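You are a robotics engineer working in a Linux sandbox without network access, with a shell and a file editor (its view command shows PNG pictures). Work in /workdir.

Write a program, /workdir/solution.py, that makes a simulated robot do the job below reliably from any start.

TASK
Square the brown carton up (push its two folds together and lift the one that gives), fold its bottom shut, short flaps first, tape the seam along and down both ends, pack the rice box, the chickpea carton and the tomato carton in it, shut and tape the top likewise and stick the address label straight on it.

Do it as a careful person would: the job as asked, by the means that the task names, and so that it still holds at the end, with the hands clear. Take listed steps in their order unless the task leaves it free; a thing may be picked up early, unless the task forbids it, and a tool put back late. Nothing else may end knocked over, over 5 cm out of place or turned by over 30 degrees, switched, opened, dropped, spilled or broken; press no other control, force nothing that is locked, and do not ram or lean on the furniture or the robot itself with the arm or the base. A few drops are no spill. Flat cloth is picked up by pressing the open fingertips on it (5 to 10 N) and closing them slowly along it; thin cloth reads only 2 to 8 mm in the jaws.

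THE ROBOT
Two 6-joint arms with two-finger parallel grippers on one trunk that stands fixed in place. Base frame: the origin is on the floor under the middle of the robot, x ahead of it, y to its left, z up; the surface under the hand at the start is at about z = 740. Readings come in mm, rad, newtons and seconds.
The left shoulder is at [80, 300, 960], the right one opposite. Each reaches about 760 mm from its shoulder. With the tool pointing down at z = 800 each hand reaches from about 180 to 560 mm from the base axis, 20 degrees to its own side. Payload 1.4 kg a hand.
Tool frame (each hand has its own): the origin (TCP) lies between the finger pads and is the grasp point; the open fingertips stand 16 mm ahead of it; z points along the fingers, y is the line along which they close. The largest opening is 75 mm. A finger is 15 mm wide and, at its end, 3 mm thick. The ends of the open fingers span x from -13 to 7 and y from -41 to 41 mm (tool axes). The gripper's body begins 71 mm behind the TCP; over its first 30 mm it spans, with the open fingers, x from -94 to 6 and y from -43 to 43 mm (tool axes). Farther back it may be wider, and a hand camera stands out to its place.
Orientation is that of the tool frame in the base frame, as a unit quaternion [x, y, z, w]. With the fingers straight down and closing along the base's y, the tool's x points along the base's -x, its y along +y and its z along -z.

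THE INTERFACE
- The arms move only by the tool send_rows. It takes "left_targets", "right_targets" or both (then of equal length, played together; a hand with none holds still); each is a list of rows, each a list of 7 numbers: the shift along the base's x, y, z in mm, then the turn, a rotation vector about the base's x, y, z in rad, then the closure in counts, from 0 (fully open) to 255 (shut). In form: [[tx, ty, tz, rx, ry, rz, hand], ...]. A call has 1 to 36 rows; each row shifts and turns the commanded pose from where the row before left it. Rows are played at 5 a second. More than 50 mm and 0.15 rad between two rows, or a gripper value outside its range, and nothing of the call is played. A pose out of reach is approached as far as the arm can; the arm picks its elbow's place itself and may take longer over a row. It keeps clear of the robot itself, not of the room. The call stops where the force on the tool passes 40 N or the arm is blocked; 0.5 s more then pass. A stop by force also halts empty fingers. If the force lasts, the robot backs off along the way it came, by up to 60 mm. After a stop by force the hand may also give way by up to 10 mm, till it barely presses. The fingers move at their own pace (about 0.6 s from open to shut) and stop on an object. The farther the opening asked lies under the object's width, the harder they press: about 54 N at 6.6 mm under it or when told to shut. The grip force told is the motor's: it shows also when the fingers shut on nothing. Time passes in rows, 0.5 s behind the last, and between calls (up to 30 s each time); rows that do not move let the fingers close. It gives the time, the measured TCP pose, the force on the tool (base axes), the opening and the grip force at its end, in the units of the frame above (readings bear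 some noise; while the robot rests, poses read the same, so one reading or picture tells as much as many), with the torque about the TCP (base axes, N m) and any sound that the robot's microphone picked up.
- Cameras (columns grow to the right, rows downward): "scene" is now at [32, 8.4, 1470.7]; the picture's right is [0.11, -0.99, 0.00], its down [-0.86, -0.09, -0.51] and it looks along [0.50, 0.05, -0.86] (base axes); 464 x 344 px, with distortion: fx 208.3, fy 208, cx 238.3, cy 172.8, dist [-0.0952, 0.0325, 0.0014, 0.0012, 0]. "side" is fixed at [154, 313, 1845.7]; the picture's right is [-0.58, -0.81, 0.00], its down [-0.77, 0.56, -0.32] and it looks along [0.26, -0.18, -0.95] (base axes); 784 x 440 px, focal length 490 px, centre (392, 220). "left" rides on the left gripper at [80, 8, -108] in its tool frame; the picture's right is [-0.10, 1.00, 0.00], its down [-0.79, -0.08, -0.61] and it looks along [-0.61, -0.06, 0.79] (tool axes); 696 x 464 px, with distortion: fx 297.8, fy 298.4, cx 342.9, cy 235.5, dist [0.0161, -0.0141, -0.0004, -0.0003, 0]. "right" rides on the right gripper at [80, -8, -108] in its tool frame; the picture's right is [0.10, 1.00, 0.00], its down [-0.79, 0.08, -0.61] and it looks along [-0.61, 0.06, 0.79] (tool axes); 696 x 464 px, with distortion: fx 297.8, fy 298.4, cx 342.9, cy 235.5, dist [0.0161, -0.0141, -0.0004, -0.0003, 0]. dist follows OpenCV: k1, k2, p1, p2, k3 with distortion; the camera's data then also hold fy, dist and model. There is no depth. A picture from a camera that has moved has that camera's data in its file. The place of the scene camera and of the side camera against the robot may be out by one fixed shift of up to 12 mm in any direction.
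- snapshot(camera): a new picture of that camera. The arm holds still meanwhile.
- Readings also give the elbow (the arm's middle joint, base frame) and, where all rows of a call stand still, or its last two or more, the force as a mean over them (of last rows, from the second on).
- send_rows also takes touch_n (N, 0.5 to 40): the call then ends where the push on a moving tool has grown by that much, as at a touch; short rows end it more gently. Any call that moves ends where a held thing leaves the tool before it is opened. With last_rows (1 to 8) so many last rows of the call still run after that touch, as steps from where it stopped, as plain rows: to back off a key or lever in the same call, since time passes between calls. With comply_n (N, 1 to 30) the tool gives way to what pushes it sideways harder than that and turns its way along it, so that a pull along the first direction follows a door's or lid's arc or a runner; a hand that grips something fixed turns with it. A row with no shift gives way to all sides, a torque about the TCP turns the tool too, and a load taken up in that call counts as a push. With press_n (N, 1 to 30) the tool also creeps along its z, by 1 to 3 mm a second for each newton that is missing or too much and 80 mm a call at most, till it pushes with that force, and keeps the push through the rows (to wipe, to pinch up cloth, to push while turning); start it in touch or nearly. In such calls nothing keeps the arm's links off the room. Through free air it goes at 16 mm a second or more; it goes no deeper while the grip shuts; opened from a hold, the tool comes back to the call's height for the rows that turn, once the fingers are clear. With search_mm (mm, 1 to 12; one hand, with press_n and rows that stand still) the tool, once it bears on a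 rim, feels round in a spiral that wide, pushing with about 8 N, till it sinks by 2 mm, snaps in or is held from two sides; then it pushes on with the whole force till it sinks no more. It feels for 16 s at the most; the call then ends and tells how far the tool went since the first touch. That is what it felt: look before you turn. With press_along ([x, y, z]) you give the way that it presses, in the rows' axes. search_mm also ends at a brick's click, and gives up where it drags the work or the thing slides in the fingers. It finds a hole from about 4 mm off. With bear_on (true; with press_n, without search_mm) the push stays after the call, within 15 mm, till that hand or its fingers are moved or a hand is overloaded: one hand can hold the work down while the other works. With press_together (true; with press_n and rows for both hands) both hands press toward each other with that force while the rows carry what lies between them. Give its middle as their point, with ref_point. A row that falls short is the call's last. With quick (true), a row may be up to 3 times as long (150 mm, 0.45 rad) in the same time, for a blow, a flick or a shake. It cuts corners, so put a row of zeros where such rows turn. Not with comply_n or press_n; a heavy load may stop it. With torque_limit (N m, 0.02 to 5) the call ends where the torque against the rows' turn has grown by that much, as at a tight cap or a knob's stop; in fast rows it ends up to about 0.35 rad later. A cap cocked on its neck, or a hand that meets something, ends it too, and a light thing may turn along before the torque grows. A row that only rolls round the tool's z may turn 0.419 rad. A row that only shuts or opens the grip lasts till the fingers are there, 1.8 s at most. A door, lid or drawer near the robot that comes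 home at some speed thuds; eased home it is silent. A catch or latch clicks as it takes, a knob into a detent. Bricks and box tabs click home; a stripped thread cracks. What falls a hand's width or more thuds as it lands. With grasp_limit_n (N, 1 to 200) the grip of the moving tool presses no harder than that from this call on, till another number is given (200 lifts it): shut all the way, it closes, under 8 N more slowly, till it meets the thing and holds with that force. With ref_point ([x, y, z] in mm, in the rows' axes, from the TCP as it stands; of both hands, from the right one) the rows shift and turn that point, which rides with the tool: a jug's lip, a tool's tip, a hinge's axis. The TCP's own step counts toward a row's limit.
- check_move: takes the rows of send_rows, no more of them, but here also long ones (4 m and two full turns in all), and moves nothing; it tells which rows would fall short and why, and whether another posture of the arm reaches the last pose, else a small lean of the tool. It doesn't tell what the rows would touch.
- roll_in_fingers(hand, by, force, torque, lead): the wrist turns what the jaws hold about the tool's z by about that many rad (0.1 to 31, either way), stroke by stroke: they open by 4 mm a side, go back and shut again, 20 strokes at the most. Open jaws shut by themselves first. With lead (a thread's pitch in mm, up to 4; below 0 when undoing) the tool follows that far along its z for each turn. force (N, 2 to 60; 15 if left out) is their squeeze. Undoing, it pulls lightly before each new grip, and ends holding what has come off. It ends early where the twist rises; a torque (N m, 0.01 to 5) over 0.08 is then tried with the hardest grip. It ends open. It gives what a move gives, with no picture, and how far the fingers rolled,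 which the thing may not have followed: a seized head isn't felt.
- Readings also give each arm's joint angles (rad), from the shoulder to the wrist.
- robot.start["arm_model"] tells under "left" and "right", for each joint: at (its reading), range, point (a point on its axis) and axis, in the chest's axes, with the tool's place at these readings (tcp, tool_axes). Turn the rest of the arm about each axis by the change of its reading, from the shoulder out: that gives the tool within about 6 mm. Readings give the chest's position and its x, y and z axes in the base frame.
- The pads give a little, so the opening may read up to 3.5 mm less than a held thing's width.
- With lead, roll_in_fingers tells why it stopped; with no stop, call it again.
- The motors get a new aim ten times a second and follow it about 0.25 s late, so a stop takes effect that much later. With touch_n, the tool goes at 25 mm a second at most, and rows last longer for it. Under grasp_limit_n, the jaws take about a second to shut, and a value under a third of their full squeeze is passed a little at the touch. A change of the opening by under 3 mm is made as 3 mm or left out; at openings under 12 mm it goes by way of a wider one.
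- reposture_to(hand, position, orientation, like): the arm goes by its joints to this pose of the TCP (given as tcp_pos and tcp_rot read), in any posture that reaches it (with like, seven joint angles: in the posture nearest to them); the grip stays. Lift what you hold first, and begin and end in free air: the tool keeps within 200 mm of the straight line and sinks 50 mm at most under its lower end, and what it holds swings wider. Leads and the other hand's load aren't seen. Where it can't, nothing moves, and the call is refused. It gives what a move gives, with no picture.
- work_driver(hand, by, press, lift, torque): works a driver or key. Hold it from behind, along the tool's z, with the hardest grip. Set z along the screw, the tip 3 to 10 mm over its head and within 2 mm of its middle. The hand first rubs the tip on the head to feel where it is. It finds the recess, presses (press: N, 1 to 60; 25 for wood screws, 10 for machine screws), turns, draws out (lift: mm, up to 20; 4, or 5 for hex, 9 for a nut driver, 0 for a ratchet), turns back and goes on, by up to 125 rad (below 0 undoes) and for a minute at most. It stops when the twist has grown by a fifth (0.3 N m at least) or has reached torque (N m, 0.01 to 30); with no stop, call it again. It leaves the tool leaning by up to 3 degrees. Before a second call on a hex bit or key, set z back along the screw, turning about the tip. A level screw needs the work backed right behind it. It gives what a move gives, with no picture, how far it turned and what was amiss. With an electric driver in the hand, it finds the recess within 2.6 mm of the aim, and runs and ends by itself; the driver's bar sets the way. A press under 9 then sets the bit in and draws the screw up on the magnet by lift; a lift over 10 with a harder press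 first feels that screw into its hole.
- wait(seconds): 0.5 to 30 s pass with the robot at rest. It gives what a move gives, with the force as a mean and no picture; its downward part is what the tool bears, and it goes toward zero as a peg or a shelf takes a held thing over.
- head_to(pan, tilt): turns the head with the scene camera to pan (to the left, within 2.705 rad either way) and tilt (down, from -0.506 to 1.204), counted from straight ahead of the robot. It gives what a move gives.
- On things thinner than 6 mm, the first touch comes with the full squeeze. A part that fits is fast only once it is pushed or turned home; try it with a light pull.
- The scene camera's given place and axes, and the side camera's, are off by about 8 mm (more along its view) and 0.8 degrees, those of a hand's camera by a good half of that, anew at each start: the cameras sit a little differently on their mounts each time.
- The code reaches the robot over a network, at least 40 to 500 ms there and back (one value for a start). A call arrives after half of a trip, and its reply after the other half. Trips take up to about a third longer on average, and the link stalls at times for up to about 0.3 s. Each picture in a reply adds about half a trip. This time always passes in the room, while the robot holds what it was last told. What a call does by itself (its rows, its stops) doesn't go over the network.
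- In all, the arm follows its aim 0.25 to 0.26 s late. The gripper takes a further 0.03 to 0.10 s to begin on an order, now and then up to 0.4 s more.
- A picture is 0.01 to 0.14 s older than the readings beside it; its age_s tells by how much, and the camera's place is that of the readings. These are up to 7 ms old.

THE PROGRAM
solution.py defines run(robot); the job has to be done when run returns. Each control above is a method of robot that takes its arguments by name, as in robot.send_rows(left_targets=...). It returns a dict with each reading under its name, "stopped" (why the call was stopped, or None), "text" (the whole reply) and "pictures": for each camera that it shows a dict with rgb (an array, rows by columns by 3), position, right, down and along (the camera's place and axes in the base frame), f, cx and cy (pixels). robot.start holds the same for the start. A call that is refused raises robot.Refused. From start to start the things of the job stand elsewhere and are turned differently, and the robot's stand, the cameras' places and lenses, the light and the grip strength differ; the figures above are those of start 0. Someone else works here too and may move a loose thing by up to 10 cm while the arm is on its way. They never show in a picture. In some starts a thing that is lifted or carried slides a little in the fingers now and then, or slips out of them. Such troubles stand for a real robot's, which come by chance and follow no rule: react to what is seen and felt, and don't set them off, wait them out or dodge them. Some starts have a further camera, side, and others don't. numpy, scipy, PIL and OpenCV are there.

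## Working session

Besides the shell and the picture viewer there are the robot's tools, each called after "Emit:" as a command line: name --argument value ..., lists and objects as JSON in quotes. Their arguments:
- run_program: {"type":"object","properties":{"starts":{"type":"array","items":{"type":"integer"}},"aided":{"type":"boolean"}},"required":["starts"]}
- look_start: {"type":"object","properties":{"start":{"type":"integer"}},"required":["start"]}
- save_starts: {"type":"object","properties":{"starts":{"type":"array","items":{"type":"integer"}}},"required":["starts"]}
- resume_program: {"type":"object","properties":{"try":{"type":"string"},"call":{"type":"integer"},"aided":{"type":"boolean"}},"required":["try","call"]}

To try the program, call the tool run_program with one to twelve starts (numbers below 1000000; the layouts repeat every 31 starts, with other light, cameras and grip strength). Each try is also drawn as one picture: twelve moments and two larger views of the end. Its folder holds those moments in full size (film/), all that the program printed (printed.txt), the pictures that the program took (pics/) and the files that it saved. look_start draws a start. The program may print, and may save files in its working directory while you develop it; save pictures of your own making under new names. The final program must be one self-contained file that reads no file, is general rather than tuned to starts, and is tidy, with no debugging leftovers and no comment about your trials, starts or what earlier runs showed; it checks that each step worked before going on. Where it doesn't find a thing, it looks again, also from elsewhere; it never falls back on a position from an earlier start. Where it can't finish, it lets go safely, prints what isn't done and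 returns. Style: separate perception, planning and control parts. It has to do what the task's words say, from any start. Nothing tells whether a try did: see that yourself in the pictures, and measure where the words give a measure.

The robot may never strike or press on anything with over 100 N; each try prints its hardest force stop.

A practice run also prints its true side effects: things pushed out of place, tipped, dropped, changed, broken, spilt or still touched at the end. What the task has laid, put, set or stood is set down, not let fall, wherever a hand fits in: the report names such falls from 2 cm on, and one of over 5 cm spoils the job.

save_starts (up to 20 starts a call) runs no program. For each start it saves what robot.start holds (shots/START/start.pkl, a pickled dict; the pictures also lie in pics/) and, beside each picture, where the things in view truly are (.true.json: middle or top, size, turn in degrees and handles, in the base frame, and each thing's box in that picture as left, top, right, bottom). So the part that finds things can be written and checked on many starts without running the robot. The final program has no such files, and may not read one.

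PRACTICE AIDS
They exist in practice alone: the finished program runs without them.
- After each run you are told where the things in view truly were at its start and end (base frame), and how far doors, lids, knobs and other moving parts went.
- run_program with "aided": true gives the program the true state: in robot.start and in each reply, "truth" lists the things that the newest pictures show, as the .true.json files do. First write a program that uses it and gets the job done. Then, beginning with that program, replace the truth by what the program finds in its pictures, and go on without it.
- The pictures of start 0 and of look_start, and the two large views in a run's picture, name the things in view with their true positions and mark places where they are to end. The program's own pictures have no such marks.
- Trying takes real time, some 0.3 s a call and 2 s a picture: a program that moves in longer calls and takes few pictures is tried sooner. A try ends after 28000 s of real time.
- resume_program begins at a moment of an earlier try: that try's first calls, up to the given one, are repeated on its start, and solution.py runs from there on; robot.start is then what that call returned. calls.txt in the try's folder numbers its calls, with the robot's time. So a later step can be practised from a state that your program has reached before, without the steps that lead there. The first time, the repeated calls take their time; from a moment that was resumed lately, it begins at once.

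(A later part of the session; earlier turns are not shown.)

```bash
cd /workdir && cat src/15_plans.py
```

```text
# ---------------------------------------------------------------- planning: grasps, places and paths

def fitness(hand, poses, opening, boxes, held=NOTHING):
    """1 for poses well within reach and clear of the boxes, 0 or less for those that are not."""
    margin = reach(hand, poses) / 0.2
    if margin <= 0:
        return margin
    return min(1.0, margin, clearance(spheres_at(hand, poses, opening, held), boxes) / 25)


class Plan:
    """fit: the lowest score among the choices made; the plan can be played if that is above zero.
    A plan for the carton has paths for both hands, which begin in free air with the fingers at its opening."""
    fit, opening = 1.0, 0.0

    def choose(self, candidates, score):
        top, choice = max(((score(c), c) for c in candidates), key=lambda pair: pair[0])
        self.fit = min(self.fit, top)
        return choice

    def checked(self):
        print('    plan', type(self).__name__, round(self.fit, 2))  # DEV
        if self.fit <= 0:
            raise Failure("no way found for " + type(self).__name__.lower())
        return self


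def fittest(plans, enough=0.7):
    """The first plan that fits well, or else the best."""
    tried = []
    for plan in plans:
        if plan.fit >= enough:
            return plan
        tried.append(plan)
    return max(tried, key=lambda plan: plan.fit)


def between(start, goal, k):
    """The carton on its way from one rest to another."""
    return start.but(xy=start.centre + (goal.centre - start.centre) * k, psi=start.psi + (goal.psi - start.psi) * k,
                     tip=start.tip + (goal.tip - start.tip) * k)


def leaning(hand, point, lean):
    """A tool orientation that points down, leaning away from the arm's shoulder."""
    return turn(EZ, heading(point - ARM[hand].base)) @ turn(EY, -lean) @ frame(-EZ, EY)


def along_seam(hand, carton, tilt, lean):
    """A tool that comes from its own end of the carton, tilted from upright, with the camera outward."""
    outward = carton.left * SIDE[hand]
    return turn(carton.left, -lean) @ frame_zx(-EZ - outward * np.tan(np.radians(tilt)), outward)


def pressed(pose, force):
    """A waypoint at which the fingertips push down."""
    return pose[0], pose[1], [(-EZ * force, TIP)]


# ---- things in one hand

def grasp_from_above(point, lean, yaw=0):
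    """A tool pose in a lying thing's frame that closes across the thing's y; with no yaw the camera is towards -x."""
    return np.array(point, float), turn(EZ, yaw) @ turn(EY, -lean) @ frame(-EZ, EY)


TAPING_GRASP = grasp_from_above((-45, -17, -5), 0, 180)


def grasps_of(room, name):
    if name == GUN:
        return [grasp_from_above((-80, -17, -3), lean) for lean in (10, 20, 30)]
    return [grasp_from_above((0, 0, room.sizes[name][2] / 2 - 8), lean, yaw) for lean in (5, 15, 25, 35) for yaw in (0, 180)]


def grasp_fitness(room, name, pose, grasp):
    tool = compose(pose, grasp)
    others = room.boxes(name, "table") if room.carton_in_way else room.boxes(name, "table", "carton")
    return fitness(HAND_FOR[name], [tool, raised(tool, 60)], 75, others)


class Taking(Plan):
    def __init__(self, room, name, grasp):
        self.grasp, self.fit = grasp, grasp_fitness(room, name, room.poses[name], grasp)


class Moving(Plan):
    """A grasp that serves both where a thing is and where it is to go."""

    def __init__(self, room, name, place):
        self.place = place
        self.grasp = self.choose(grasps_of(room, name), lambda g: min(
            grasp_fitness(room, name, pose, g) for pose in (room.poses[name], place)))


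def working_grasps(room, name):
    """The grasps by which a thing can do its part."""
    if name == GUN:
        return [TAPING_GRASP]
    upright = room.imagined(Carton((450, 0), 90, tip=270, shut=1, short=Carton.SPREAD))
    return [option[1] for option in Packing.options(upright, name) if option[0] > 0.65]


def parking(room, name, keep_clear, for_now=False):
    """The move to the nearest place that is clear of some spheres and where a working grasp is easy, or for now any."""
    now, hand, working = room.poses[name], HAND_FOR[name], working_grasps(room, name)
    others = room.boxes(name, "table")
    taking = max(grasp_fitness(room, name, now, grasp) for grasp in grasps_of(room, name))
    places = [(vec(x, SIDE[hand] * y, now[0][2]), turn(EZ, yaw)) for x in range(280, 660, 20) for y in range(240, 740, 20)
              for yaw in range(-180, 180, 15)]
    places.sort(key=lambda p: np.linalg.norm(p[0] - now[0]) + 30 * np.linalg.norm(p[1] - now[1]))
    makeshift = [(0.3, grasps_of(room, name), 25), (0.15, grasps_of(room, name), 14)]
    for least, wanted, gap in [(0.7, working, 25), (0.3, working, 25)] + makeshift * for_now:
        for place in places:
            parts = [part.moved(place) for part in room.parts(name)]
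            if parts[len(parts) // 2].corners()[:, 0].min() < room.edge + 10:
                continue
            grasps = [g for g in wanted if reach(hand, [compose(place, g)]) > 0.2 * least]
            if not grasps or clearance(keep_clear, parts) < gap or clearance(room.spheres(name, place), others) < gap + 10:
                continue
            if any(grasp_fitness(room, name, place, g) > least for g in grasps):
                plan = Moving(room, name, place)
                if plan.fit > min(least, taking) / 2:
                    return plan
    raise Failure("no free place for the " + name)


# ---- opening the carton

class Dragging(Plan):
    """Two fingertips pressed on the flat carton slide it over the table; it stays behind them a little."""
    LAG = 12.0

    def __init__(self, room, goal):
        way = [between(room.carton, goal, k) for k in np.linspace(0, 1 + self.LAG / room.carton.distance(goal), 6)]
        boxes, self.paths = room.boxes("table", "carton"), {}
        for hand, spots in (("left", (70, 95, 40)), ("right", (-240, -265, -200))):
            def path(choice):
                points = [c.point(choice[0], -choice[1], TABLE + 12) for c in way]
                poses = [tool_at(leaning(hand, p, choice[2]), p) for p in points]
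                return [raised(poses[0], 50)] + poses + [raised(poses[-1], 60)]

            self.paths[hand] = path(self.choose(itertools.product(spots, (0, 20, 35), (5, 12, 20)),
                                                lambda c: fitness(hand, path(c), 0, boxes) - c[2] / 200))


class Squaring(Plan):
    """Fingertip paths that raise the flat carton: the left tip at the fold that stays down, the right at the other."""
    OUTSIDE, BEYOND = 25.0, 139.0

    def __init__(self, room):
        self.carton = room.carton
        boxes = room.boxes("table", "carton")

        def score(hand, **choice):
            vars(self).update(choice)
            return fitness(hand, self.sweep(hand), 0, boxes)

        self.lean = self.choose((15, 20, 8), lambda c: score("left", lean=c))
        self.swing = self.choose(range(0, 60, 5), lambda c: score("right", swing=c))
        self.paths = {hand: self.sweep(hand) for hand in HANDS}

    def tool(self, hand, tilt):
        c = self.carton
        R = turn(c.ahead, -SIDE[hand] * tilt)
        R = R @ turn(c.left, -self.lean) if hand == "left" else turn(EZ, -self.swing) @ R
        return R @ frame(-EZ, c.left)

    def spoke(self, angle):
        """The direction of the end walls when the carton is open by that angle."""
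        return EZ * np.sin(np.radians(angle)) - self.carton.left * np.cos(np.radians(angle))

    def fold(self, hand, angle):
        c = self.carton
        low = c.point(c.LENGTH / 2, 0, TABLE)
        return low if hand == "left" else low - c.left * c.LENGTH + self.spoke(angle) * c.WIDTH + EZ * c.BOARD

    def at(self, hand, angle):
        tilts = (36, 36, 45, 45) if hand == "left" else (45, 55, 55, 45)
        return tool_at(self.tool(hand, np.interp(angle, (0, 30, 90, 120), tilts)), self.fold(hand, angle))

    def outside(self, hand):
        """Where a fingertip comes down to the table."""
        point = self.fold(hand, 0) + self.carton.left * SIDE[hand] * self.OUTSIDE
        return tool_at(self.at(hand, 0)[1], vec(point[0], point[1], TABLE))

    def squeezing(self, hand, drift, angle, force):
        """A waypoint at which the fingertips push the folds together. drift: where the fold was felt, less where it was seen."""
        line = unit(self.fold("left", angle) - self.fold("right", angle))
        p, R = self.at(hand, angle)
        if hand == "left":
            return p + drift, R, [(-line * vec(1, 1, 0) * force - EZ * (2 + 0.15 * force), TIP)]
        return p + drift - EZ * min(angle, 6), R, [(line * force, TIP)]

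    def span(self, angle):
        return np.linalg.norm(self.fold("left", angle) - self.fold("right", angle))

    def bending(self, drift, angle, force, back=0.0):
        """A waypoint at which the right fingertips alone bend the walls past square, so that they stay square."""
        p, R = self.at("right", angle)
        return p + drift + self.spoke(angle) * back, R, [(-(self.spoke(angle) + EZ) / 2 * force, TIP)]

    def sweep(self, hand):
        return [raised(self.outside(hand), 60), self.outside(hand)] + \
               [self.at(hand, a) for a in (0, 30, 60, 90) + (() if hand == "left" else (self.BEYOND,))]


# ---- the carton between both hands

class Clamping(Plan):
    """A way of holding the carton between both hands by its end walls, and the poses of the line between them."""
    OUTSIDE, LIFT, overhang = 26.0, 14.0, 0.0

    @property
    def paths(self):
        return {hand: [self.at(hand, self.ends[0], gap) for gap in (self.OUTSIDE + 12 + self.overhang * (hand == "right"), 8)]
                for hand in HANDS}

    def at(self, hand, pose, outside=0.0):
        return compose(pose, tool_at(self.tools[hand], EX * SIDE[hand] * (Carton.END + outside)))

    def sweep(self, hand):
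        gaps = self.OUTSIDE + self.overhang * (hand == "right"), self.OUTSIDE
        return [self.at(hand, pose) for pose in self.way[::3]] + [self.at(hand, *end) for end in zip(self.ends, gaps)]

    def spheres(self):
        return np.vstack([spheres_at(hand, self.sweep(hand), self.opening).reshape(-1, 4) for hand in HANDS])

    def follow(self, start, goal, spot, steps):
        """The way of a spot of the carton's frame."""
        cartons = [between(start, goal, k) for k in np.linspace(0, 1, steps)]
        poses = [(c.centre + c.axes @ spot, turn(EZ, c.psi) @ turn(EX, c.tip - start.tip)) for c in cartons]
        self.ends, self.way = (poses[0], poses[-1]), [raised(pose, self.LIFT) for pose in poses]

    def tumble(self, start, goal, spot, steps):
        """The way of a spot from which the carton swings a quarter turn; it comes down rolling over its lowest edge."""
        corners = start.local.corners() * vec(0, 1, 1)
        edge = corners[np.argmin(corners @ between(start, goal, 0.5).axes[2])]
        first, last = (c.centre + c.axes @ edge for c in (start, goal))
        shares, poses = np.linspace(0, 1, steps), []
        for k in shares:
            c = between(start, goal, k)
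            poses.append((first + (last - first) * min(1, 2 * k) + c.axes @ (spot - edge),
                          turn(EZ, c.psi) @ turn(EX, min(110 * k, 75))))
        self.ends = poses[0], poses[-1]
        self.way = [raised(pose, np.interp(k, (0, 0.35, 0.6, 1), (14, 24, 6, 4))) for k, pose in zip(shares, poses)]


class Standing(Clamping):
    """Open fingers keep the carton square while they stand it bottom up."""
    opening, force, SPLAY = 60.0, 10.0, 14.0

    def __init__(self, room, goal):
        start, boxes, self.tools = room.carton, room.boxes("carton"), {}
        self.goal, self.overhang = goal, start.overhang(150)

        def score(choice):
            back = turn(EX, choice[0]) @ EZ
            self.follow(start, goal, EZ * choice[1], 19)
            for h in HANDS:
                self.tools[h] = frame_zx(-SIDE[h] * EX + back * np.tan(np.radians(self.SPLAY)), -back)
            return min(fitness(h, self.sweep(h), self.opening, boxes) for h in HANDS) - choice[1] / 400

        score(self.choose(itertools.product(range(85, 125, 5), (0, 20, 40)), score))


class Carrying(Clamping):
    """Closed fingertips carry the braced carton. They hold it where it hangs the way it is to be set down."""
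    SPOTS = {(90, 180): (-8, -62), (180, 270): (-36, 0), (90, 90): (10, 0), (180, 180): (-13, -30), (270, 270): (-10, 0)}

    def __init__(self, room, goal):
        start, boxes, self.tools = room.carton, room.boxes("carton"), {}
        self.goal, self.force = goal, 10.0 if start.tip == 270 and (start.folded or start.shut == 2) else 6.0
        spot = vec(0, *self.SPOTS[start.tip, goal.tip])
        if start.tip == goal.tip:
            self.follow(start, goal, spot, 10)
        else:
            self.tumble(start, goal, spot, 22)
        for hand in HANDS:
            def score(lean):
                self.tools[hand] = turn(EX, -lean) @ frame(-EZ - EX * SIDE[hand] * np.tan(np.radians(50)), EX)
                return fitness(hand, self.sweep(hand), 0, boxes) - abs(lean - 30) / 1000

            score(self.choose(range(0, 110, 10), score))


class Workplace(Plan):
    """A place where the flat carton can be squared and stood up, and the spheres that have to be free for that."""
    PLACES = [((x, y), psi) for y, psi in ((0, 90), (25, 95), (55, 100), (-20, 90)) for x in (472, 455, 440, 420, 400, 380)]
    ZONE = Box((480, -70, TABLE + 22), (300, 540, 44)).spheres()  # stays free for the squared carton

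    def __init__(self, room, xy, psi):
        side = Carton(xy, psi, skew=18)
        self.flat = side.but(xy=side.centre - side.left * Squaring.OUTSIDE, flat=True)
        self.standing = side.but(xy=(min(xy[0], max(435, room.edge + 92)), xy[1]), tip=90)
        room = room.imagined(room.carton, GUN, *ITEMS)
        plans = Squaring(room.imagined(self.flat)), Standing(room.imagined(side), self.standing)
        lane = np.vstack([between(room.carton, self.flat, k).box.spheres() for k in (0, 0.5, 1)])
        feeder = [part.moved(room.poses[FEEDER]) for part in FEEDER_PARTS]
        self.fit = min(plans[0].fit, 1.3 * plans[1].fit, Creasing(room.imagined(self.standing), (-22, 90, 174)).fit,
                       clearance(lane, feeder) / 15 + 0.5, (xy[0] - room.edge - 70) / 20)
        sweeps = [spheres_at(hand, plans[0].sweep(hand), 0).reshape(-1, 4) for hand in HANDS] + [plans[1].spheres()]
        self.keep_clear = np.vstack([self.ZONE, lane, np.vstack(sweeps) + vec(0, 0, 0, 10)])


class Turning(Plan):
    """Where the carton stands bottom up, lies on its side and stands upright when it is turned over in two quarters."""
    PLACES = [(x, y) for y in (0, -30, -60, -90) for x in (500, 480, 460, 440, 520, 540)]

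    def __init__(self, room, xy):
        x, y = xy
        self.first = room.carton.but(xy=(max(x - 45, room.edge + 80), y), psi=90, tip=90)
        self.side = self.first.but(xy=xy, tip=180)
        self.upright = self.first.but(xy=(x - 50, y), tip=270)
        self.fit = (x - room.edge - 140) / 20
        for start, goal in ((self.first, self.side), (self.side.but(xy=(x + 15, y)), self.upright), (room.carton, self.first)):
            if self.fit > 0:
                self.fit = min(self.fit, Carrying(room.imagined(start), goal).fit)


# ---- flaps

def short_flap_path(hand, carton, angles, across=0.0):
    """A closed fingertip takes a short flap through these angles."""
    return [tool_at(along_seam(hand, carton, np.interp(angle, (40, 100, 145, 175), (60, 40, 22, 4)), 10 - across / 5),
                    carton.on_short_flap(SIDE[hand], angle, across, 60)) for angle in angles]


class Creasing(Plan):
    """Closed fingertips fold both short flaps in, from the first angle to the last."""

    def __init__(self, room, angles, right_across=0.0):
        self.paths = {"left": short_flap_path("left", room.carton, angles),
                      "right": short_flap_path("right", room.carton, angles, right_across)}
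        self.fit = min(fitness(hand, self.paths[hand], 0, room.boxes("carton")) for hand in HANDS)


class Spreading(Plan):
    """Closed fingertips bend both short flaps outward."""

    def __init__(self, room):
        c, self.carton, self.paths = room.carton, room.carton, {}
        for hand in HANDS:
            R = turn(c.ahead, -SIDE[hand] * 12) @ turn(c.left, -18) @ frame(-EZ, c.left)
            poses = [tool_at(R, c.on_short_flap(SIDE[hand], angle, 0, 62)) for angle in np.linspace(30, -80, 8)]
            self.paths[hand] = [raised(poses[0], 55)] + poses
        self.fit = min(fitness(hand, self.paths[hand], 0, room.boxes("carton")) for hand in HANDS)


class Folding(Plan):
    """The right fingertips draw the far long flap shut and the left ones push the near one, one after the other.
    A flap is stiffer than the carton's hold on the table, so the other hand has to steady the carton meanwhile."""
    ANGLES, FORCE = (0, 18, 36, 54, 72, 90), 4.5
    OUT = {"left": (66, 70, 72, 71, 66, 61), "right": (59, 61, 63, 63, 61, 59)}  # from the hinge to the fingertips

    def __init__(self, room, along, holding=None):
        """holding: where the right hand holds a short flap down while the left one begins."""
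        self.room, self.carton, self.along = room, room.carton, along
        self.holding = holding and spheres_at("right", [holding], 0)
        self.why = {}  # DEV

        def together(pair):
            fit = min(pair[0][0], pair[1][0])
            return fit if fit <= 0 else min(fit, gap_between(pair[0][2][[1, 5, 7], None], pair[1][2][[1, 5, 7]]).min() / 50)

        pair = self.choose(itertools.product(*(self.options(hand) for hand in HANDS)), together)
        self.paths = {hand: option[1][:2] for hand, option in zip(HANDS, pair)}
        self.arcs = {hand: [pose + ([(self.push(hand, a), TIP)],) for a, pose in zip(self.ANGLES, option[1][2:])]
                     for hand, option in zip(HANDS, pair)}

    def push(self, hand, angle):
        return (self.carton.ahead * SIDE[hand] * np.cos(np.radians(angle)) - EZ * np.sin(np.radians(angle))) * self.FORCE

    def backstop(self):
        """Waypoints at which the left fingertips on the near wall take up the pull of the right ones."""
        pose = tool_at(self.arcs["left"][0][1], self.carton.point(self.along, -Carton.WIDTH / 2 - 10, self.carton.rim - 12))
        return [pose + ([(-self.push("right", a) * vec(0.7, 0.7, 0), TIP)],) for a in self.ANGLES]

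    def against(self, hand, pose, force):
        """Waypoints at which the other hand's fingertips, bearing down at a pose, take up the push of this one."""
        return [pose + ([(-self.push(hand, a) * vec(1, 1, 0) - EZ * force, TIP)],) for a in self.ANGLES]

    def options(self, hand):
        choices = itertools.product((-20, 0, 20, 40, 55), (35, 45, 55, 65), (-90, -45, 0, 45, 90))
        return sorted((self.option(hand, *choice) for choice in choices), key=lambda option: -option[0])[:12]

    def option(self, hand, swing, lean, roll):
        """Score, poses and spheres of a path: two poses that lead in, the flap's angles and a way off."""
        c, away = self.room.carton, -SIDE[hand]
        points = [c.on_long_flap(away, a, self.along, out) for a, out in zip(self.ANGLES, self.OUT[hand])]
        R = turn(EZ, away * swing) @ leaning(hand, points[0], lean) @ turn(EZ, roll)
        lead = [c.ahead * 40 + EZ * 45, c.ahead * 40] if away > 0 else [-c.ahead * 40, -c.ahead * 22]
        poses = [tool_at(R, p) for p in [points[0] + d for d in lead] + points + [points[-1] + EZ * 75]]
        margin = reach(hand, poses) / 0.35
        if margin <= 0:
            return margin, poses, None
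        s = spheres_at(hand, poses, 0)
        gaps = [clearance(s[:2], [c.long_flap(away, 0)]) * 2, clearance(s, self.room.boxes("carton")),
                clearance(s[:, 2 * len(FINGER):], [c.body()]), clearance(s[2], [c.long_flap(away, 25)]) * 2 + 12]
        if hand == ("right" if self.holding is None else "left"):
            gaps.append(clearance(s[2:-1], [c.long_flap(-away, 0)]) + 8)
        if hand == "left" and self.holding is not None:
            gaps.append(gap_between(s[:5], self.holding).min() / 2)
        self.why[hand, swing, lean, roll] = np.append(margin, np.array(gaps) / 25).round(2)  # DEV
        return min(1.0, margin, min(gaps) / 25), poses, s


# ---- packing

class Packing(Plan):
    """An item's way over a spread short flap and down to its place near the right end, where the left flap misses it."""
    PLACES = {RICE: (1, 0), CHICKPEA: (-1, 0), TOMATO: (0, 42)}  # the side of the carton, and the height of what lies below
    ALONG, ACROSS, TILT = -33.0, 42.0, 13.0

    def __init__(self, room, name):
        _, self.grasp, *self.choice = self.choose(
            self.options(room, name), lambda o: min(o[0], grasp_fitness(room, name, room.poses[name], o[1])))

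    @classmethod
    def options(cls, room, name):
        """For each grasp: its score in the carton, the grasp, the same with the item's ends not told apart, and a pitch."""
        for lean, back in itertools.product((8, 14, 20, 26), (-15, 0, 12)):
            grasp = grasp_from_above((-back, 0, room.sizes[name][2] / 2 - 6), lean)
            fit, pitch = max((cls.inside(room, name, grasp, pitch) - pitch / 1000, pitch) for pitch in (0, 10, 20, 30))
            yield from ((fit, turned(grasp, yaw), grasp, pitch) for yaw in (0, 180))

    @classmethod
    def way(cls, room, name, grasp, pitch):
        """The tool's poses; near a wall the item tilts so that the hand stays clear."""
        c, side, (away, floor) = room.carton, SIDE[HAND_FOR[name]], cls.PLACES[name]
        poses, over = [], 180 - floor
        for along, across, height, nose in ((side * 190, 0, over, pitch), (side * 50, 0, over - 15, pitch),
                                            (cls.ALONG, 0.5, 70, pitch / 2), (cls.ALONG, 1, 45, 0), (cls.ALONG, 1, 0, 0)):
            R = turn(c.left, -cls.TILT * across * away) @ turn(EZ, heading(-side * c.left)) @ turn(EY, -nose)
            low = np.min(room.parts(name)[0].corners() @ R[2])
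            poses.append(compose((c.point(along, across * away * cls.ACROSS, TABLE + 2 * c.BOARD + floor + height - low), R), grasp))
        return poses

    @classmethod
    def inside(cls, room, name, grasp, pitch):
        hand, way = HAND_FOR[name], cls.way(room, name, grasp, pitch)
        spheres, shell = spheres_at(hand, way, 56), room.carton.shell()
        gaps = clearance(spheres[:3], shell), clearance(spheres[3:], shell[1:3] + shell[4:])
        return min(1.0, reach(hand, way) / 0.25, min(gaps) / 15)


def turned(pose, yaw):
    return compose((np.zeros(3), turn(EZ, yaw)), pose)


# ---- tape and label

class Taping(Plan):
    """The gun's roller goes up the right wall, along the seam and down the left wall; the left hand steadies the carton."""
    WALL, TAIL, FIRST_NOSE = Carton.END + ROLLER_RADIUS, 60.0, -18.0
    PLACES = [((462, -112), 95.5), ((480, -100), 98), ((490, -90), 100)]
    ROLLER_IN_TOOL = compose(inverse(TAPING_GRASP), (ROLLER, np.eye(3)))[0]

    def __init__(self, room):
        self.room, self.carton = room, room.carton
        self.offset = vec(-4, 0, 10)  # where the readings put the roller less where it is: along, across, up
        self.gun = room.spheres(GUN, inverse(TAPING_GRASP))
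        self.beside = (-self.WALL - 75, TABLE + ROLLER_RADIUS - self.carton.rim, self.FIRST_NOSE)
        self.level, self.hold = self.beyond_gun()
        self.stops = [(-40, 0), (-40, 58), (15, 58), (62, (58 + self.level) / 2), (Carton.END - 14, self.level)]  # along, nose
        first = [self.at(-self.WALL - 20, height, self.FIRST_NOSE) for height in (-self.TAIL, 25)]
        top = [self.at(along, ROLLER_RADIUS, nose) for along, nose in self.stops]
        self.fit = min(self.fit, fitness("right", first + top, 24, room.boxes("carton", GUN), self.gun),
                       reach("right", [self.at(*self.beside)]) / 0.2,
                       reach("left", [self.on_seam(80, 56), self.on_seam(0, 40)]) / 0.2)

    def at(self, along, height, nose, press=(0, 0)):
        """A waypoint by the roller's place, the nose's angle from straight down, and the push to the left and down."""
        c = self.carton
        u = -EZ * np.cos(np.radians(nose)) - c.left * np.sin(np.radians(nose))
        R = np.column_stack([u, np.cross(-c.ahead, u), -c.ahead])
        gun = tool_at(R, c.point(*(vec(along, 0, c.rim + height) + self.offset)), ROLLER)
        return compose(gun, TAPING_GRASP) + ([(c.left * press[0] - EZ * press[1], self.ROLLER_IN_TOOL)],)

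    def roller(self, tool):
        """Where the roller is at a pose of the tool: along, across, up."""
        return self.carton.offsets(tool[0] + tool[1] @ self.ROLLER_IN_TOOL) - self.offset

    def on_seam(self, height, tilt):
        """The open left fingers, one on each long flap."""
        c = self.carton
        return tool_at(along_seam("left", c, tilt, 0), c.point(50, 0, c.rim + height))

    def beyond_gun(self):
        """The nose's angle at the last corner, and the left fingertips on the far flap with the arm passing over the gun."""
        c, guns = self.carton, {}
        for level in (100, 94, 88, 82, 76):
            last = [self.at(Carton.END - 10, 25, level), self.at(self.WALL + 10, -10, level - 4),
                    self.at(self.WALL + 10, -self.TAIL, level - 16)]
            guns[level] = (spheres_at("right", last, 24, self.gun),
                           fitness("right", last, 24, self.room.boxes("carton", GUN), self.gun))

        def pose(along, swing, lean, roll):
            point = c.point(along, 55, c.rim)
            return tool_at(turn(EZ, swing) @ leaning("left", point, lean) @ turn(EZ, roll), point)

        def score(choice):
            (gun, fit), hold = guns[choice[0]], pose(*choice[1:])
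            fit = min(fit, reach("left", [hold, raised(hold, 35)]) / 0.25)
            if fit <= 0:
                return fit
            s = spheres_at("left", [hold], 0)[0]
            return min(fit, clearance(s[2 * len(FINGER):], [c.body()]) / 20, (gap_between(s, gun).min() - 10) / 45)

        choice = self.choose(itertools.product(guns, (-40, -10, 20), (-20, 0), (25, 32, 39, 46), (45, 90)), score)
        self.choice = choice  # DEV
        return choice[0], pose(*choice[1:])


class Labelling(Plan):
    """The left hand pinches the label's free end and lays it on the near half of the top; the right one presses it down."""
    ACROSS, PITCH, DEPTH = -36.0, 30.0, 15.0

    def __init__(self, room):
        c = self.carton = room.carton
        self.place = c.point(0, self.ACROSS, c.rim), turn(EZ, heading(-c.ahead))

        def score(choice):
            self.pitch, self.roll = choice
            taking = [self.taking(room.poses[FEEDER], *at) for at in ((0, 0), (0, 70), (60, 30))]
            return min(fitness("left", taking, 30, room.boxes(FEEDER)),
                       fitness("left", [self.laying(5), self.laying(90)], 0, room.boxes("carton"))) - self.pitch / 300

        score(self.choose(itertools.product((10, 20, 30, 40), (1, -1)), score))

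    def pinch(self, pitch):
        """The left tool in the label's frame."""
        return tool_at(turn(EX, -pitch) @ frame(EY, EZ * self.roll), EY * (self.DEPTH - LABEL[1] / 2))

    def taking(self, label, back=0.0, height=0.0):
        p, R = compose(label, self.pinch(self.pitch))
        return p - label[1][:, 1] * back + EZ * height, R

    def laying(self, height, back=0.0):
        p, R = compose(self.place, self.pinch(self.PITCH))
        return p + EZ * height + self.carton.left * back, R

    def pressing(self, along, across):
        c = self.carton
        return tool_at(along_seam("right", c, 30, 10), c.point(along, self.ACROSS + across, c.rim))


REST = {h: (vec(230, SIDE[h] * 520, 990), turn(EZ, SIDE[h] * 50) @ frame(vec(0.3, 0, -1), EY)) for h in HANDS}
```

```bash
cd /workdir && cat src/12_things.py src/14_eyes.py
```

```text
# ---------------------------------------------------------------- planning: the things of the job

RICE, CHICKPEA, TOMATO, GUN, FEEDER = "rice box", "chickpea carton", "tomato carton", "tape gun", "label feeder"
ITEMS = {RICE: (135, 56, 40), CHICKPEA: (125, 56, 42), TOMATO: (95, 54, 38)}
HAND_FOR = {RICE: "left", CHICKPEA: "left", TOMATO: "right", GUN: "right"}

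# The gun's frame, as it lies: x to its nose, z up, the origin in the middle of its outline.
GUN_PARTS = [Box((-89, -17, 0), (128, 26, 36)), Box((36, 7.5, 0), (104, 104, 58)), Box((112, -30, 0), (82, 62, 58))]
GUN_HEIGHT, GUN_WEIGHT, GUN_MASS_CENTRE = 29.0, 4.4, vec(20, 0, 0)
ROLLER, ROLLER_RADIUS = vec(141.5, -50.5, 0), 12.0

# The feeder in the frame of the label that lies on it: y away from the label's free end.
LABEL = (76.0, 114.0)
FEEDER_HEIGHT = 75.0
FEEDER_PARTS = [Box((0, 26, -37.5), (120, 118, 75)), Box((0, 0, 0), LABEL + (3,))]


class Carton:
    """The carton's measures and where it is. Its frame: x along the seams, y from its top to its bottom."""
    LENGTH, WIDTH, BOARD, FLAP = 240.0, 170.0, 3.5, 85.0
    SHORT_HINGE, LONG_HINGE, END = 47.0, 50.5, 123.5

    SPREAD, CREASED, FOLDED = -38.0, 92.0, 50.0  # the angles to which flaps spring back

    def __init__(self, xy, psi, tip=0.0, flat=False, shut=0, short=0.0, long=(0.0, 0.0), skew=0.0):
        """psi: heading of its x. tip: 0 on its side, 90 bottom up, 270 upright. shut: how many of its ends are taped.
        short, long: how far the upper flaps are folded in, of the long ones the near one first.
        skew: how far the end walls lean to the right while it lies on its side."""
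        self.psi, self.tip, self.flat, self.shut, self.short, self.long = psi, tip, flat, shut, short, long
        self.may_lean = tip == 0 and not flat
        self.skew = skew * self.may_lean
        self.folded = min(long) > 0
        self.left = turn(EZ, psi)[:, 0]
        self.ahead = np.cross(self.left, EZ)
        self.axes = turn(EZ, psi) @ turn(EX, tip)
        flaps = [self.BOARD / 2 if shut > k else 60.0 if self.folded and shut == k else self.FLAP for k in (0, 1)]
        bottom, top = self.LONG_HINGE + vec(*flaps)
        if flat:
            self.local = Box((-self.WIDTH / 2, 0, 0), (self.LENGTH + self.WIDTH, bottom + top, 14))
        else:
            self.local = Box((0, (bottom - top) / 2, 0),
                             (self.LENGTH + 2 * self.BOARD, bottom + top, self.WIDTH + 2 * self.BOARD))
        self.centre = vec(xy[0], xy[1], TABLE - np.min(self.local.corners() @ self.axes[2]))
        self.pose = self.centre, self.axes
        self.box = self.local.moved(self.pose)
        self.rim = self.centre[2] + self.LONG_HINGE + self.BOARD / 2  # the upper face when it stands shut

    def but(self, **changes):
        return Carton(**{**dict(xy=self.centre, psi=self.psi, tip=self.tip, flat=self.flat, shut=self.shut,
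                                short=self.short, long=self.long, skew=self.skew), **changes})

    def taped(self):
        return self.but(shut=1 if self.tip == 90 else 2, short=0.0, long=(0.0, 0.0))

    def untaped(self):
        return self.but(shut=0 if self.tip == 90 else 1, short=self.CREASED, long=(self.FOLDED,) * 2)

    def distance(self, other):
        """How far a corner lies at most from that of the carton in another place."""
        return np.linalg.norm(self.box.corners() - other.box.corners(), axis=1).max()

    def point(self, left, ahead, height):
        """A point by its offsets from the carton's middle and its height in the base frame."""
        return self.centre * vec(1, 1, 0) + self.left * left + self.ahead * ahead + EZ * height

    def offsets(self, point):
        """How far a point lies to the left of the middle of the upper face, ahead of it and over it."""
        d = point - self.point(0, 0, self.rim)
        return vec(d @ self.left, d @ self.ahead, d[2])

    def parts(self):
        overhang = Box(self.box.centre - self.left * self.overhang(self.WIDTH), 2 * self.box.half, self.box.axes)
        return [self.box] + [overhang] * self.may_lean + [self.short_flap(side, self.short) for side in (1, -1) if self.short < 0]

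    def overhang(self, height):
        return max(height * np.sin(np.radians(self.skew)), 0.0)

    def solids(self):
        """The corners of its convex parts."""
        if self.flat:
            return [Box(self.point(-self.WIDTH / 2, 0, TABLE + 4), (2 * self.local.half[0] + 3, 2 * self.local.half[1], 8), self.psi).corners()]
        if (self.tip, self.shut) in ((90, 0), (270, 1)):
            flaps = [self.short_flap(side, self.short) for side in (1, -1)] + list(map(self.long_flap, (-1, 1), self.long))
            return [part.corners() for part in [self.body()] + flaps]
        corners = self.box.corners()
        return [corners + (corners[:, 2:] - TABLE) * (turn(self.ahead, self.skew) @ EZ - EZ)]

    def body(self):
        """All of the standing carton that is below its upper flaps."""
        height = self.rim - TABLE
        return Box(self.point(0, 0, TABLE + height / 2), 2 * self.local.half * vec(1, 0, 0) + vec(0, self.WIDTH + 7, height), self.psi)

    def inside(self):
        return Box(self.point(0, 0, TABLE + 30), (self.LENGTH, self.WIDTH, 50), self.psi)

    def on_long_flap(self, away, angle, along, out):
        """A point of the upper far (away = 1) or near (away = -1) long flap when that is folded in by the angle."""
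        up = EZ * np.cos(np.radians(angle)) - self.ahead * away * np.sin(np.radians(angle))
        return self.point(along, away * self.WIDTH / 2, self.rim - self.BOARD / 2) + up * out

    def on_short_flap(self, side, angle, across, out):
        """A point of the upper left (side = 1) or right (side = -1) short flap when that is folded in by the angle."""
        up = EZ * np.cos(np.radians(angle)) - self.left * side * np.sin(np.radians(angle))
        return self.point(side * self.LENGTH / 2, across, self.rim - 1.5 * self.BOARD) + up * out

    def short_flap(self, side, angle):
        return Box(self.on_short_flap(side, angle, 0, self.FLAP / 2), (self.BOARD, self.WIDTH, self.FLAP),
                   turn(self.ahead, side * angle) @ turn(EZ, self.psi))

    def shell(self):
        """The walls and the flaps of the open carton."""
        height = 2 * self.LONG_HINGE
        return [part for k in (1, -1) for part in (
            Box(self.point(0, k * (self.WIDTH + self.BOARD) / 2, self.centre[2] + self.FLAP / 2),
                (self.LENGTH, self.BOARD, height + self.FLAP), self.psi),
            Box(self.point(k * (self.LENGTH + self.BOARD) / 2, 0, self.centre[2]), (self.BOARD, self.WIDTH, height), self.psi),
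            self.short_flap(k, self.short))]

    def long_flap(self, away, angle):
        return Box(self.on_long_flap(away, angle, 0, self.FLAP / 2), (self.LENGTH, self.BOARD, self.FLAP),
                   turn(self.left, -away * angle) @ turn(EZ, self.psi))


class Room:
    """Where everything is believed to be."""
    FIXED = [Box((800, 0, TABLE - 100), (1200, 2400, 200)), Box((0, 0, 850), (320, 830, 84)),
             Box((0, 0, 1200), (70, 70, 700)), Box((60, 300, 930), (110, 110, 130)), Box((60, -300, 930), (110, 110, 130))]

    def __init__(self):
        self.poses = {}
        self.sizes = dict(ITEMS)  # length, width and height as each item lies
        self.carton = None
        self.edge = 250.0  # the table's front

    def imagined(self, carton, *without):
        """The room as it would be with that carton and without the named things."""
        room = copy.copy(self)
        room.carton, room.poses = carton, {name: pose for name, pose in self.poses.items() if name not in without}
        return room

    @property
    def carton_in_way(self):
        return self.carton is not None and not self.carton.flat

    def parts(self, name):
        return {GUN: GUN_PARTS, FEEDER: FEEDER_PARTS}.get(name) or [Box((0, 0, 0), self.sizes[name])]

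    def boxes(self, *without):
        """The obstacles but for the named ones."""
        found = [part.moved(pose) for name, pose in self.poses.items() if name not in without for part in self.parts(name)]
        if "carton" not in without:
            found += self.carton.parts() if self.carton else [Box((600, 0, TABLE), (800, 1600, 160))]
        back = Box((self.edge + 600, -50, TABLE + 200), (400, 560, 400))
        return found + [back] + self.FIXED[("table" in without):]

    def lay_on_side(self, name):
        length, width, height = self.sizes[name]
        self.sizes[name], self.poses[name] = (length, height, width), raised(self.poses[name], (width - height) / 2)

    def spheres(self, name, pose):
        return np.vstack([part.moved(pose).spheres() for part in self.parts(name)])


# ---------------------------------------------------------------- perception: finding the things

# The cameras are checked on the robot itself: on its top, and on the end of a finger (tool frame, y from its pad).
PLATFORM = Box((45, 0, 892), (224, 816, 0)).corners()[::2]
FINGER_END = np.array([(5.4, 0, 16), (-2.7, 0, 16), (5.4, 2.6, 16), (-26, 0, -10), (6, 7.6, -10), (6, 0, -10)])
COLOUR_OF = {RICE: "orange", CHICKPEA: "yellow", TOMATO: "red"}
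STRIPE = 9.0  # an item's face is pale along one edge


def appearance(name, pose, size):
    """Pairs of a colour and the solids that show it, each hiding those before it; the last is the sharpest."""
    def box(centre, measures):
        return Box(centre, measures).moved(pose).corners()

    if name == GUN:
        roll = compose(pose, (GUN_PARTS[1].centre, np.eye(3)))
        return [("orange", [disc(roll[0], 55, roll[1], 48)]),
                ("red", [box((-89, -16.7, 0), (128, 23, 34)), disc(roll[0] + 26 * roll[1][:, 2], 37, roll[1])])]
    if name == FEEDER:
        return [("dark", [box((0, 26, -39), (106, 108, 72))]), ("white", [box((0, 0, 0), LABEL + (0,))[::2]])]
    return [(COLOUR_OF[name], [box((0, 0, 0), size)])]


def layers_of(name, pose, size, evidence):
    """The same with the evidence for each colour; an item also has to stand out from what is around it."""
    layers = [(evidence[colour], solids) for colour, solids in appearance(name, pose, size)]
    if name in ITEMS:
        return [(-layers[0][0], [Box((0, 0, 0), size + vec(44, 44, 0)).moved(pose).corners()])] + layers
    return layers


def evidence_for(name, colours, rim):
    if name in ITEMS:
        return {COLOUR_OF[name]: colours.filled(COLOUR_OF[name], rim, rim)}
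    if name == FEEDER:
        return {"dark": colours["dark"], "white": colours.filled("white", rim + 3)}
    return {colour: colours.filled(colour, 3) for colour in ("orange", "red")}


def placed(x):
    """A pose from x, y, heading and height, and from two tilts if they are given."""
    return vec(x[0], x[1], x[3]), turn(EZ, x[2]) @ pose_of([0, 0, 0, *x[4:], 0, 0, 0])[1]


def parameters(pose):
    return vec(pose[0][0], pose[0][1], heading(pose[1][:, 0]), pose[0][2])


class Eyes:
    """Looks with the head's camera and the hands' ones, and tells the room what it finds."""
    TILT = 1.1

    def __init__(self, hands, room):
        self.hands, self.room = hands, room
        self.mounts, self.greys, self.pan = {}, {}, None
        self.brown = None  # where the scene camera sees the carton's colour without the carton

    def scene(self, pan=0.0):
        if pan != self.pan:
            self.hands.robot.head_to(pan=pan, tilt=self.TILT)
            self.count()  # DEV
            self.pan = pan
        picture = self.hands.picture("scene")
        if "scene" not in self.mounts:
            self.check_head(View(picture, 1.0))
        view = View(picture, 1.0, self.mounts["scene"])
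        return view, Colours(view, view.covered(self.arms(), 10), self.greys["scene"])

    def hand_view(self, hand):
        view = View(self.hands.picture(hand), 0.6, self.mounts[hand])
        return view, Colours(view, self.behind_fingers(view, hand), self.greys[hand])

    def behind_fingers(self, view, hand):
        return view.covered(self.hands.spheres(hand)[:2 * len(FINGER) + 12], 1)

    def arms(self):
        """Spheres that fill both arms down to their feet."""
        found = []
        for hand in HANDS:
            spheres, base = self.hands.spheres(hand), np.append(ARM[hand].base, 45)
            found += [spheres, np.linspace(spheres[-1], base, 6)[1:], base + np.outer((-40, 70), (0, 0, 1, 0))]
        return np.vstack(found)

    # ---- the first look

    def survey(self):
        self.mounts.pop("scene", None)
        view, colours = self.scene()
        self.room.edge = self.table_edge(view, colours)
        self.room.carton = self.flat_carton(view, colours)
        self.room.poses.clear()
        for name in (GUN, FEEDER, *ITEMS):
            self.find(name, (view, colours))
        things = self.room.carton.solids() + [solid for name in self.room.poses for solid in self.solids(name)]
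        before_table = view.on_level(view.pixels(), TABLE)[..., 0] < self.room.edge + 6
        brown = (colours["card"] > -0.2) & colours.known & (cv2.dilate(view.mask(things), np.ones((9, 9))) == 0)
        self.brown = before_table | (cv2.dilate(brown.astype(np.uint8), np.ones((3, 3))) > 0)

    def check_head(self, view):
        warm, hidden = view.rgb @ vec(1.5, 0, -1), view.covered(self.arms(), 0) | ~view.inside
        evidence = (1.7 - warm / np.median(warm[~hidden & (view.mask([PLATFORM]) > 0)])) * ~hidden
        self.calibrate("scene", view, hidden, evidence, [PLATFORM], (7, 7, 10, 0.6, 0.6, 0.6))

    def check_hand(self, hand):
        view, (p, R) = View(self.hands.picture(hand), 0.6), self.hands.pose(hand)
        ends = [(FINGER_END + EY * self.hands.opening(hand) / 2) * vec(1, side, 1) @ R.T + p for side in (1, -1)]
        self.calibrate(hand, view, self.behind_fingers(view, hand) | ~view.inside, -1.2 * np.log(view.rgb.sum(2) + 20),
                       ends, (4, 4, 5, 0.45, 0.45, 0.45))

    def calibrate(self, camera, view, hidden, evidence, solids, leeway):
        """Finds how a camera sits on its mount, and how it shows the grey table."""
        def shown(error):
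            p, R = compose(compose(view.told, inverse(pose_of(error))), inverse(view.told))
            return [solid @ R.T + p for solid in solids]

        mount, found = snap(view, evidence.astype(np.float32), shown, np.zeros(6), leeway, 13)
        print('   mount', camera, mount, round(found, 2))  # DEV
        pixels = view.rgb[(view.mask([Box((520, 0, TABLE), (300, 900, 0)).corners()]) > 0) & ~hidden]
        warm = (pixels[:, 0] - pixels[:, 2]) / (pixels[:, 0] + pixels[:, 2] + 10)
        pixels = pixels[warm < np.percentile(warm, 10) + 0.08]
        self.greys[camera] = np.median(pixels[pixels[:, 1] > 0.7 * np.median(pixels[:, 1])], 0)
        self.mounts[camera] = mount if found > 0.25 else np.zeros(6)

    @staticmethod
    def table_edge(view, colours):
        share = np.mean(view.sample(colours["grey"], grid((206, -400, TABLE), 2 * EX, 4 * EY, 140, 200)) > 0, 1)
        return 206.0 + 2 * np.argmax(np.minimum(share[:-12], share[12:]) > 0.15)

    def flat_carton(self, view, colours):
        card, grey = colours["card"], colours["grey"]

        def look(x):
            carton = Carton(x[:2], x[2], flat=True)
            return [(grey, [Box(carton.box.centre, 2 * carton.box.half + (50, 50, 0), x[2]).corners()]), (card, carton.solids())]

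        _, mean, x = search(view, look, [(450, 80, psi) for psi in range(50, 135, 8)], 70)
        x, found = snap(view, card, lambda x: look(x)[1][1], x, (20, 20, 5), 7)
        print('   flat carton', x, round(mean, 2), round(found, 2))  # DEV
        if mean < 0.4 or found < 0.35:
            raise Failure("the flat carton is not to be seen")
        return Carton(x[:2], x[2], flat=True)

    # ---- loose things

    def solids(self, name):
        return [solid for _, solids in appearance(name, self.room.poses[name], self.room.sizes.get(name)) for solid in solids]

    def find(self, name, sight=None):
        """Looks for a thing all over the table; the head turns if it does not show straight ahead."""
        for pan in (0.0, 0.6, -0.6):
            if self.locate(name, *(sight if sight and not pan else self.scene(pan))):
                return
        raise Failure("the %s is not to be seen" % name)

    def locate(self, name, view, colours):
        room, size = self.room, self.room.sizes.get(name)
        height = TABLE + (GUN_HEIGHT if name == GUN else FEEDER_HEIGHT if name == FEEDER else size[2] / 2)
        others = [solid for other in (GUN, FEEDER) if other != name and other in room.poses for solid in self.solids(other)]
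        free = (view.mask(others + (room.carton.solids() if room.carton_in_way else [])) == 0) \
            & (np.abs(view.on_level(view.pixels(), height)[..., 0] - room.edge - 250) < 310)
        evidence = {colour: image * free for colour, image in evidence_for(name, colours, 2).items()}

        def look(x):
            return layers_of(name, placed(x), size, evidence)

        turns = range(-175, 180 if name == GUN else 0, 10)
        x = search(view, look, [(450, y, yaw, height) for y in (-450, 0, 450) for yaw in turns], 90)[2]
        _, mean, x = search(view, look, [x + vec(0, 0, yaw, 0) for yaw in range(-12, 13, 3)], 6)
        x, _ = snap(view, look(x)[-1][0], lambda x: look(x)[-1][1], x, (10, 10, 4, 0.01), 3)
        self.told(name, x, mean, size)  # DEV
        if mean < {GUN: 0.3, FEEDER: 0.45}.get(name, 0.55):
            return False
        if name in ITEMS and name in room.poses:
            before = heading(room.poses[name][1][:, 0])
            x[2] = before + wrap(x[2] - before, 180)
        room.poses[name] = placed(x)
        return True

    def close_up(self, hand, name):
        """A thing's pose as the hand's readings would have it, or None if it is not about where it was thought to be."""
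        view, colours = self.hand_view(hand)
        size, evidence, guess = self.room.sizes.get(name), evidence_for(name, colours, 10), parameters(self.room.poses[name])
        _, mean, x = search(view, lambda x: layers_of(name, placed(x), size, evidence),
                            [guess + vec(0, 0, yaw, 0) for yaw in (-12, -6, 0, 6, 12)], 40)
        if name in ITEMS:
            size, evidence = size - STRIPE * EY, {COLOUR_OF[name]: colours.filled(COLOUR_OF[name], 5)}
        evidence = layers_of(name, placed(x), size, evidence)[-1][0]

        def solids(x):
            return appearance(name, placed(x), size)[-1][1]

        x, found = snap(view, evidence, solids, np.append(x, (0, 0)), (12, 12, 6, 2 if name == GUN else 6, 1.5, 1.5), 15)
        p, R = placed(x)
        if name in ITEMS:
            pale = [np.median(view.sample(view.rgb, grid(p + R @ (size * vec(-0.3, side / 2, 0.5) + side * 3 * EY), R[:, 0] * 2,
                                                          R[:, 1] * side, 30, 4))[..., 2]) for side in (1, -1)]
            p = p + R[:, 1] * STRIPE / 2 * np.sign(pale[0] - pale[1])
        self.told(name, np.concatenate([p[:2], x[2:]]), mean, found)  # DEV
        if mean < 0.3 or found < 0.3 or np.linalg.norm(x[:2] - guess[:2]) > 35:
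            return None
        return p, turn(EZ, x[2])

    def share(self, hand, colour, solid):
        """How much of a solid shows a colour to a hand's camera."""
        view, colours = self.hand_view(hand)
        return np.sum((colours.filled(colour, 5) > 0) * view.mask([solid])) / max(view.mask([solid]).sum(), 1)

    # ---- the carton

    def card(self, view, colours):
        things = view.mask([solid for name in self.room.poses for solid in self.solids(name)])
        return colours["card"] * (~self.brown & (things == 0))

    def fit_carton(self, view, evidence, carton, reach=45):
        """The carton where it shows best near its expected place: the evidence for it, whether it is plain, and the carton."""
        def at(x):
            return carton.but(xy=x[:2], psi=x[2], skew=x[3])

        def solids(x):
            return at(x).solids()

        skews = (8, 22) if carton.may_lean else (0,)
        guesses = [(*carton.centre[:2], carton.psi + yaw * reach / 45, skew) for yaw in (0, -9, 9, -20, 20) for skew in skews]
        x = search(view, lambda x: [(evidence, solids(x))], guesses, reach)[2]
        x, found = snap(view, evidence, solids, x, (10, 10, 4, 15), 6)
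        score, mean, _ = slide(view, [(evidence, solids(x))], 0)
        self.told_carton(at(x), x, score, mean, found)  # DEV
        return score, mean > 0.45 and found > 0.35, at(x)

    def find_carton(self, *states):
        """Finds the carton in the likeliest of these states. Gives the number of that one, or None if it does not show."""
        view, colours = self.scene()
        evidence = self.card(view, colours)
        fits = [self.fit_carton(view, evidence, state) for state in states or [self.room.carton]]
        best = int(np.argmax([score for score, _, _ in fits]))
        if not fits[best][1]:
            return None
        self.room.carton = fits[best][2]
        return best

    def carton_moved(self):
        """Whether the carton, which the arms may hide in part, is clearly elsewhere than it was seen before."""
        view, colours = self.scene()
        evidence, before = self.card(view, colours), self.room.carton
        there = self.fit_carton(view, evidence, before, 0)
        score, _, now = self.fit_carton(view, evidence, before)
        return now.distance(before) > 14 and (score > there[0] + 0.05 * abs(score) or there[1] and there[2].distance(before) > 14)

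    def find_roller(self, carton, centre):
        """How far ahead of the seam the gun's roller is, by the black end that it turns to the camera."""
        view = self.scene()[0]

        def arc(radius, angles):
            return [(carton.left * np.sin(a) - EZ * np.cos(a)) * radius - carton.ahead * 25 for a in np.radians(angles)]

        places = grid(centre - carton.left * 18 - carton.ahead * 30, carton.left * 1.5, carton.ahead * 1.5, 25, 41)
        light = np.log(view.rgb[..., 0] + 8)
        black, beside = ([view.sample(light, places + d) for d in points] for points in (
            arc(6, (-70, -25, 25, 70)), arc(21, (-60, -30, 0, 30, 60))))
        contrast = cv2.GaussianBlur(np.mean(beside, 0) - np.mean(black, 0), (5, 5), 0) * (1 - 0.25 * np.linspace(-1, 1, 41) ** 2)
        best = np.unravel_index(np.argmax(contrast), contrast.shape)
        self.told_roller(carton, places[best], contrast[best])  # DEV
        return carton.offsets(places[best])[1] if contrast[best] > 0.5 else None

    def taped_share(self):
        """How much of the upper seam has tape on both its sides."""
        view, c = self.scene()[0], self.room.carton
        r, _, b = np.moveaxis(view.sample(view.rgb, grid(c.point(-108, -60, c.rim), c.left * 4, c.ahead * 3, 55, 41))
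                              / self.greys["scene"], -1, 0)
        warm = (r - b) / (r + b + 0.08)
        share = np.mean(warm[:, 17:24].mean(1) > np.median(warm[:, [0, 1, 39, 40]]) + 0.13)
        print('   taped', round(share, 2))  # DEV
        return share

    def find_label(self):
        """The label's offsets on the carton's top and its angle to the seam, or None if it is not there."""
        view, colours = self.scene()
        c, white = self.room.carton, colours.filled("white", 5)

        def solids(x):
            return appearance(FEEDER, placed([*x, c.rim]), None)[-1][1]

        white = np.where(view.mask(c.solids()) > 0, white, -1).astype(np.float32)
        _, mean, x = search(view, lambda x: [(white, solids(x))], [(*c.centre[:2], c.psi + yaw) for yaw in range(0, 180, 10)], 30)
        x, _ = snap(view, white, solids, x, (10, 10, 6), 3)
        found = np.append(c.offsets(np.append(x[:2], 0))[:2], wrap(x[2] - c.psi - 90, 180))
        print('   label', found, round(mean, 2))  # DEV
        return found if mean > 0.4 else None
```

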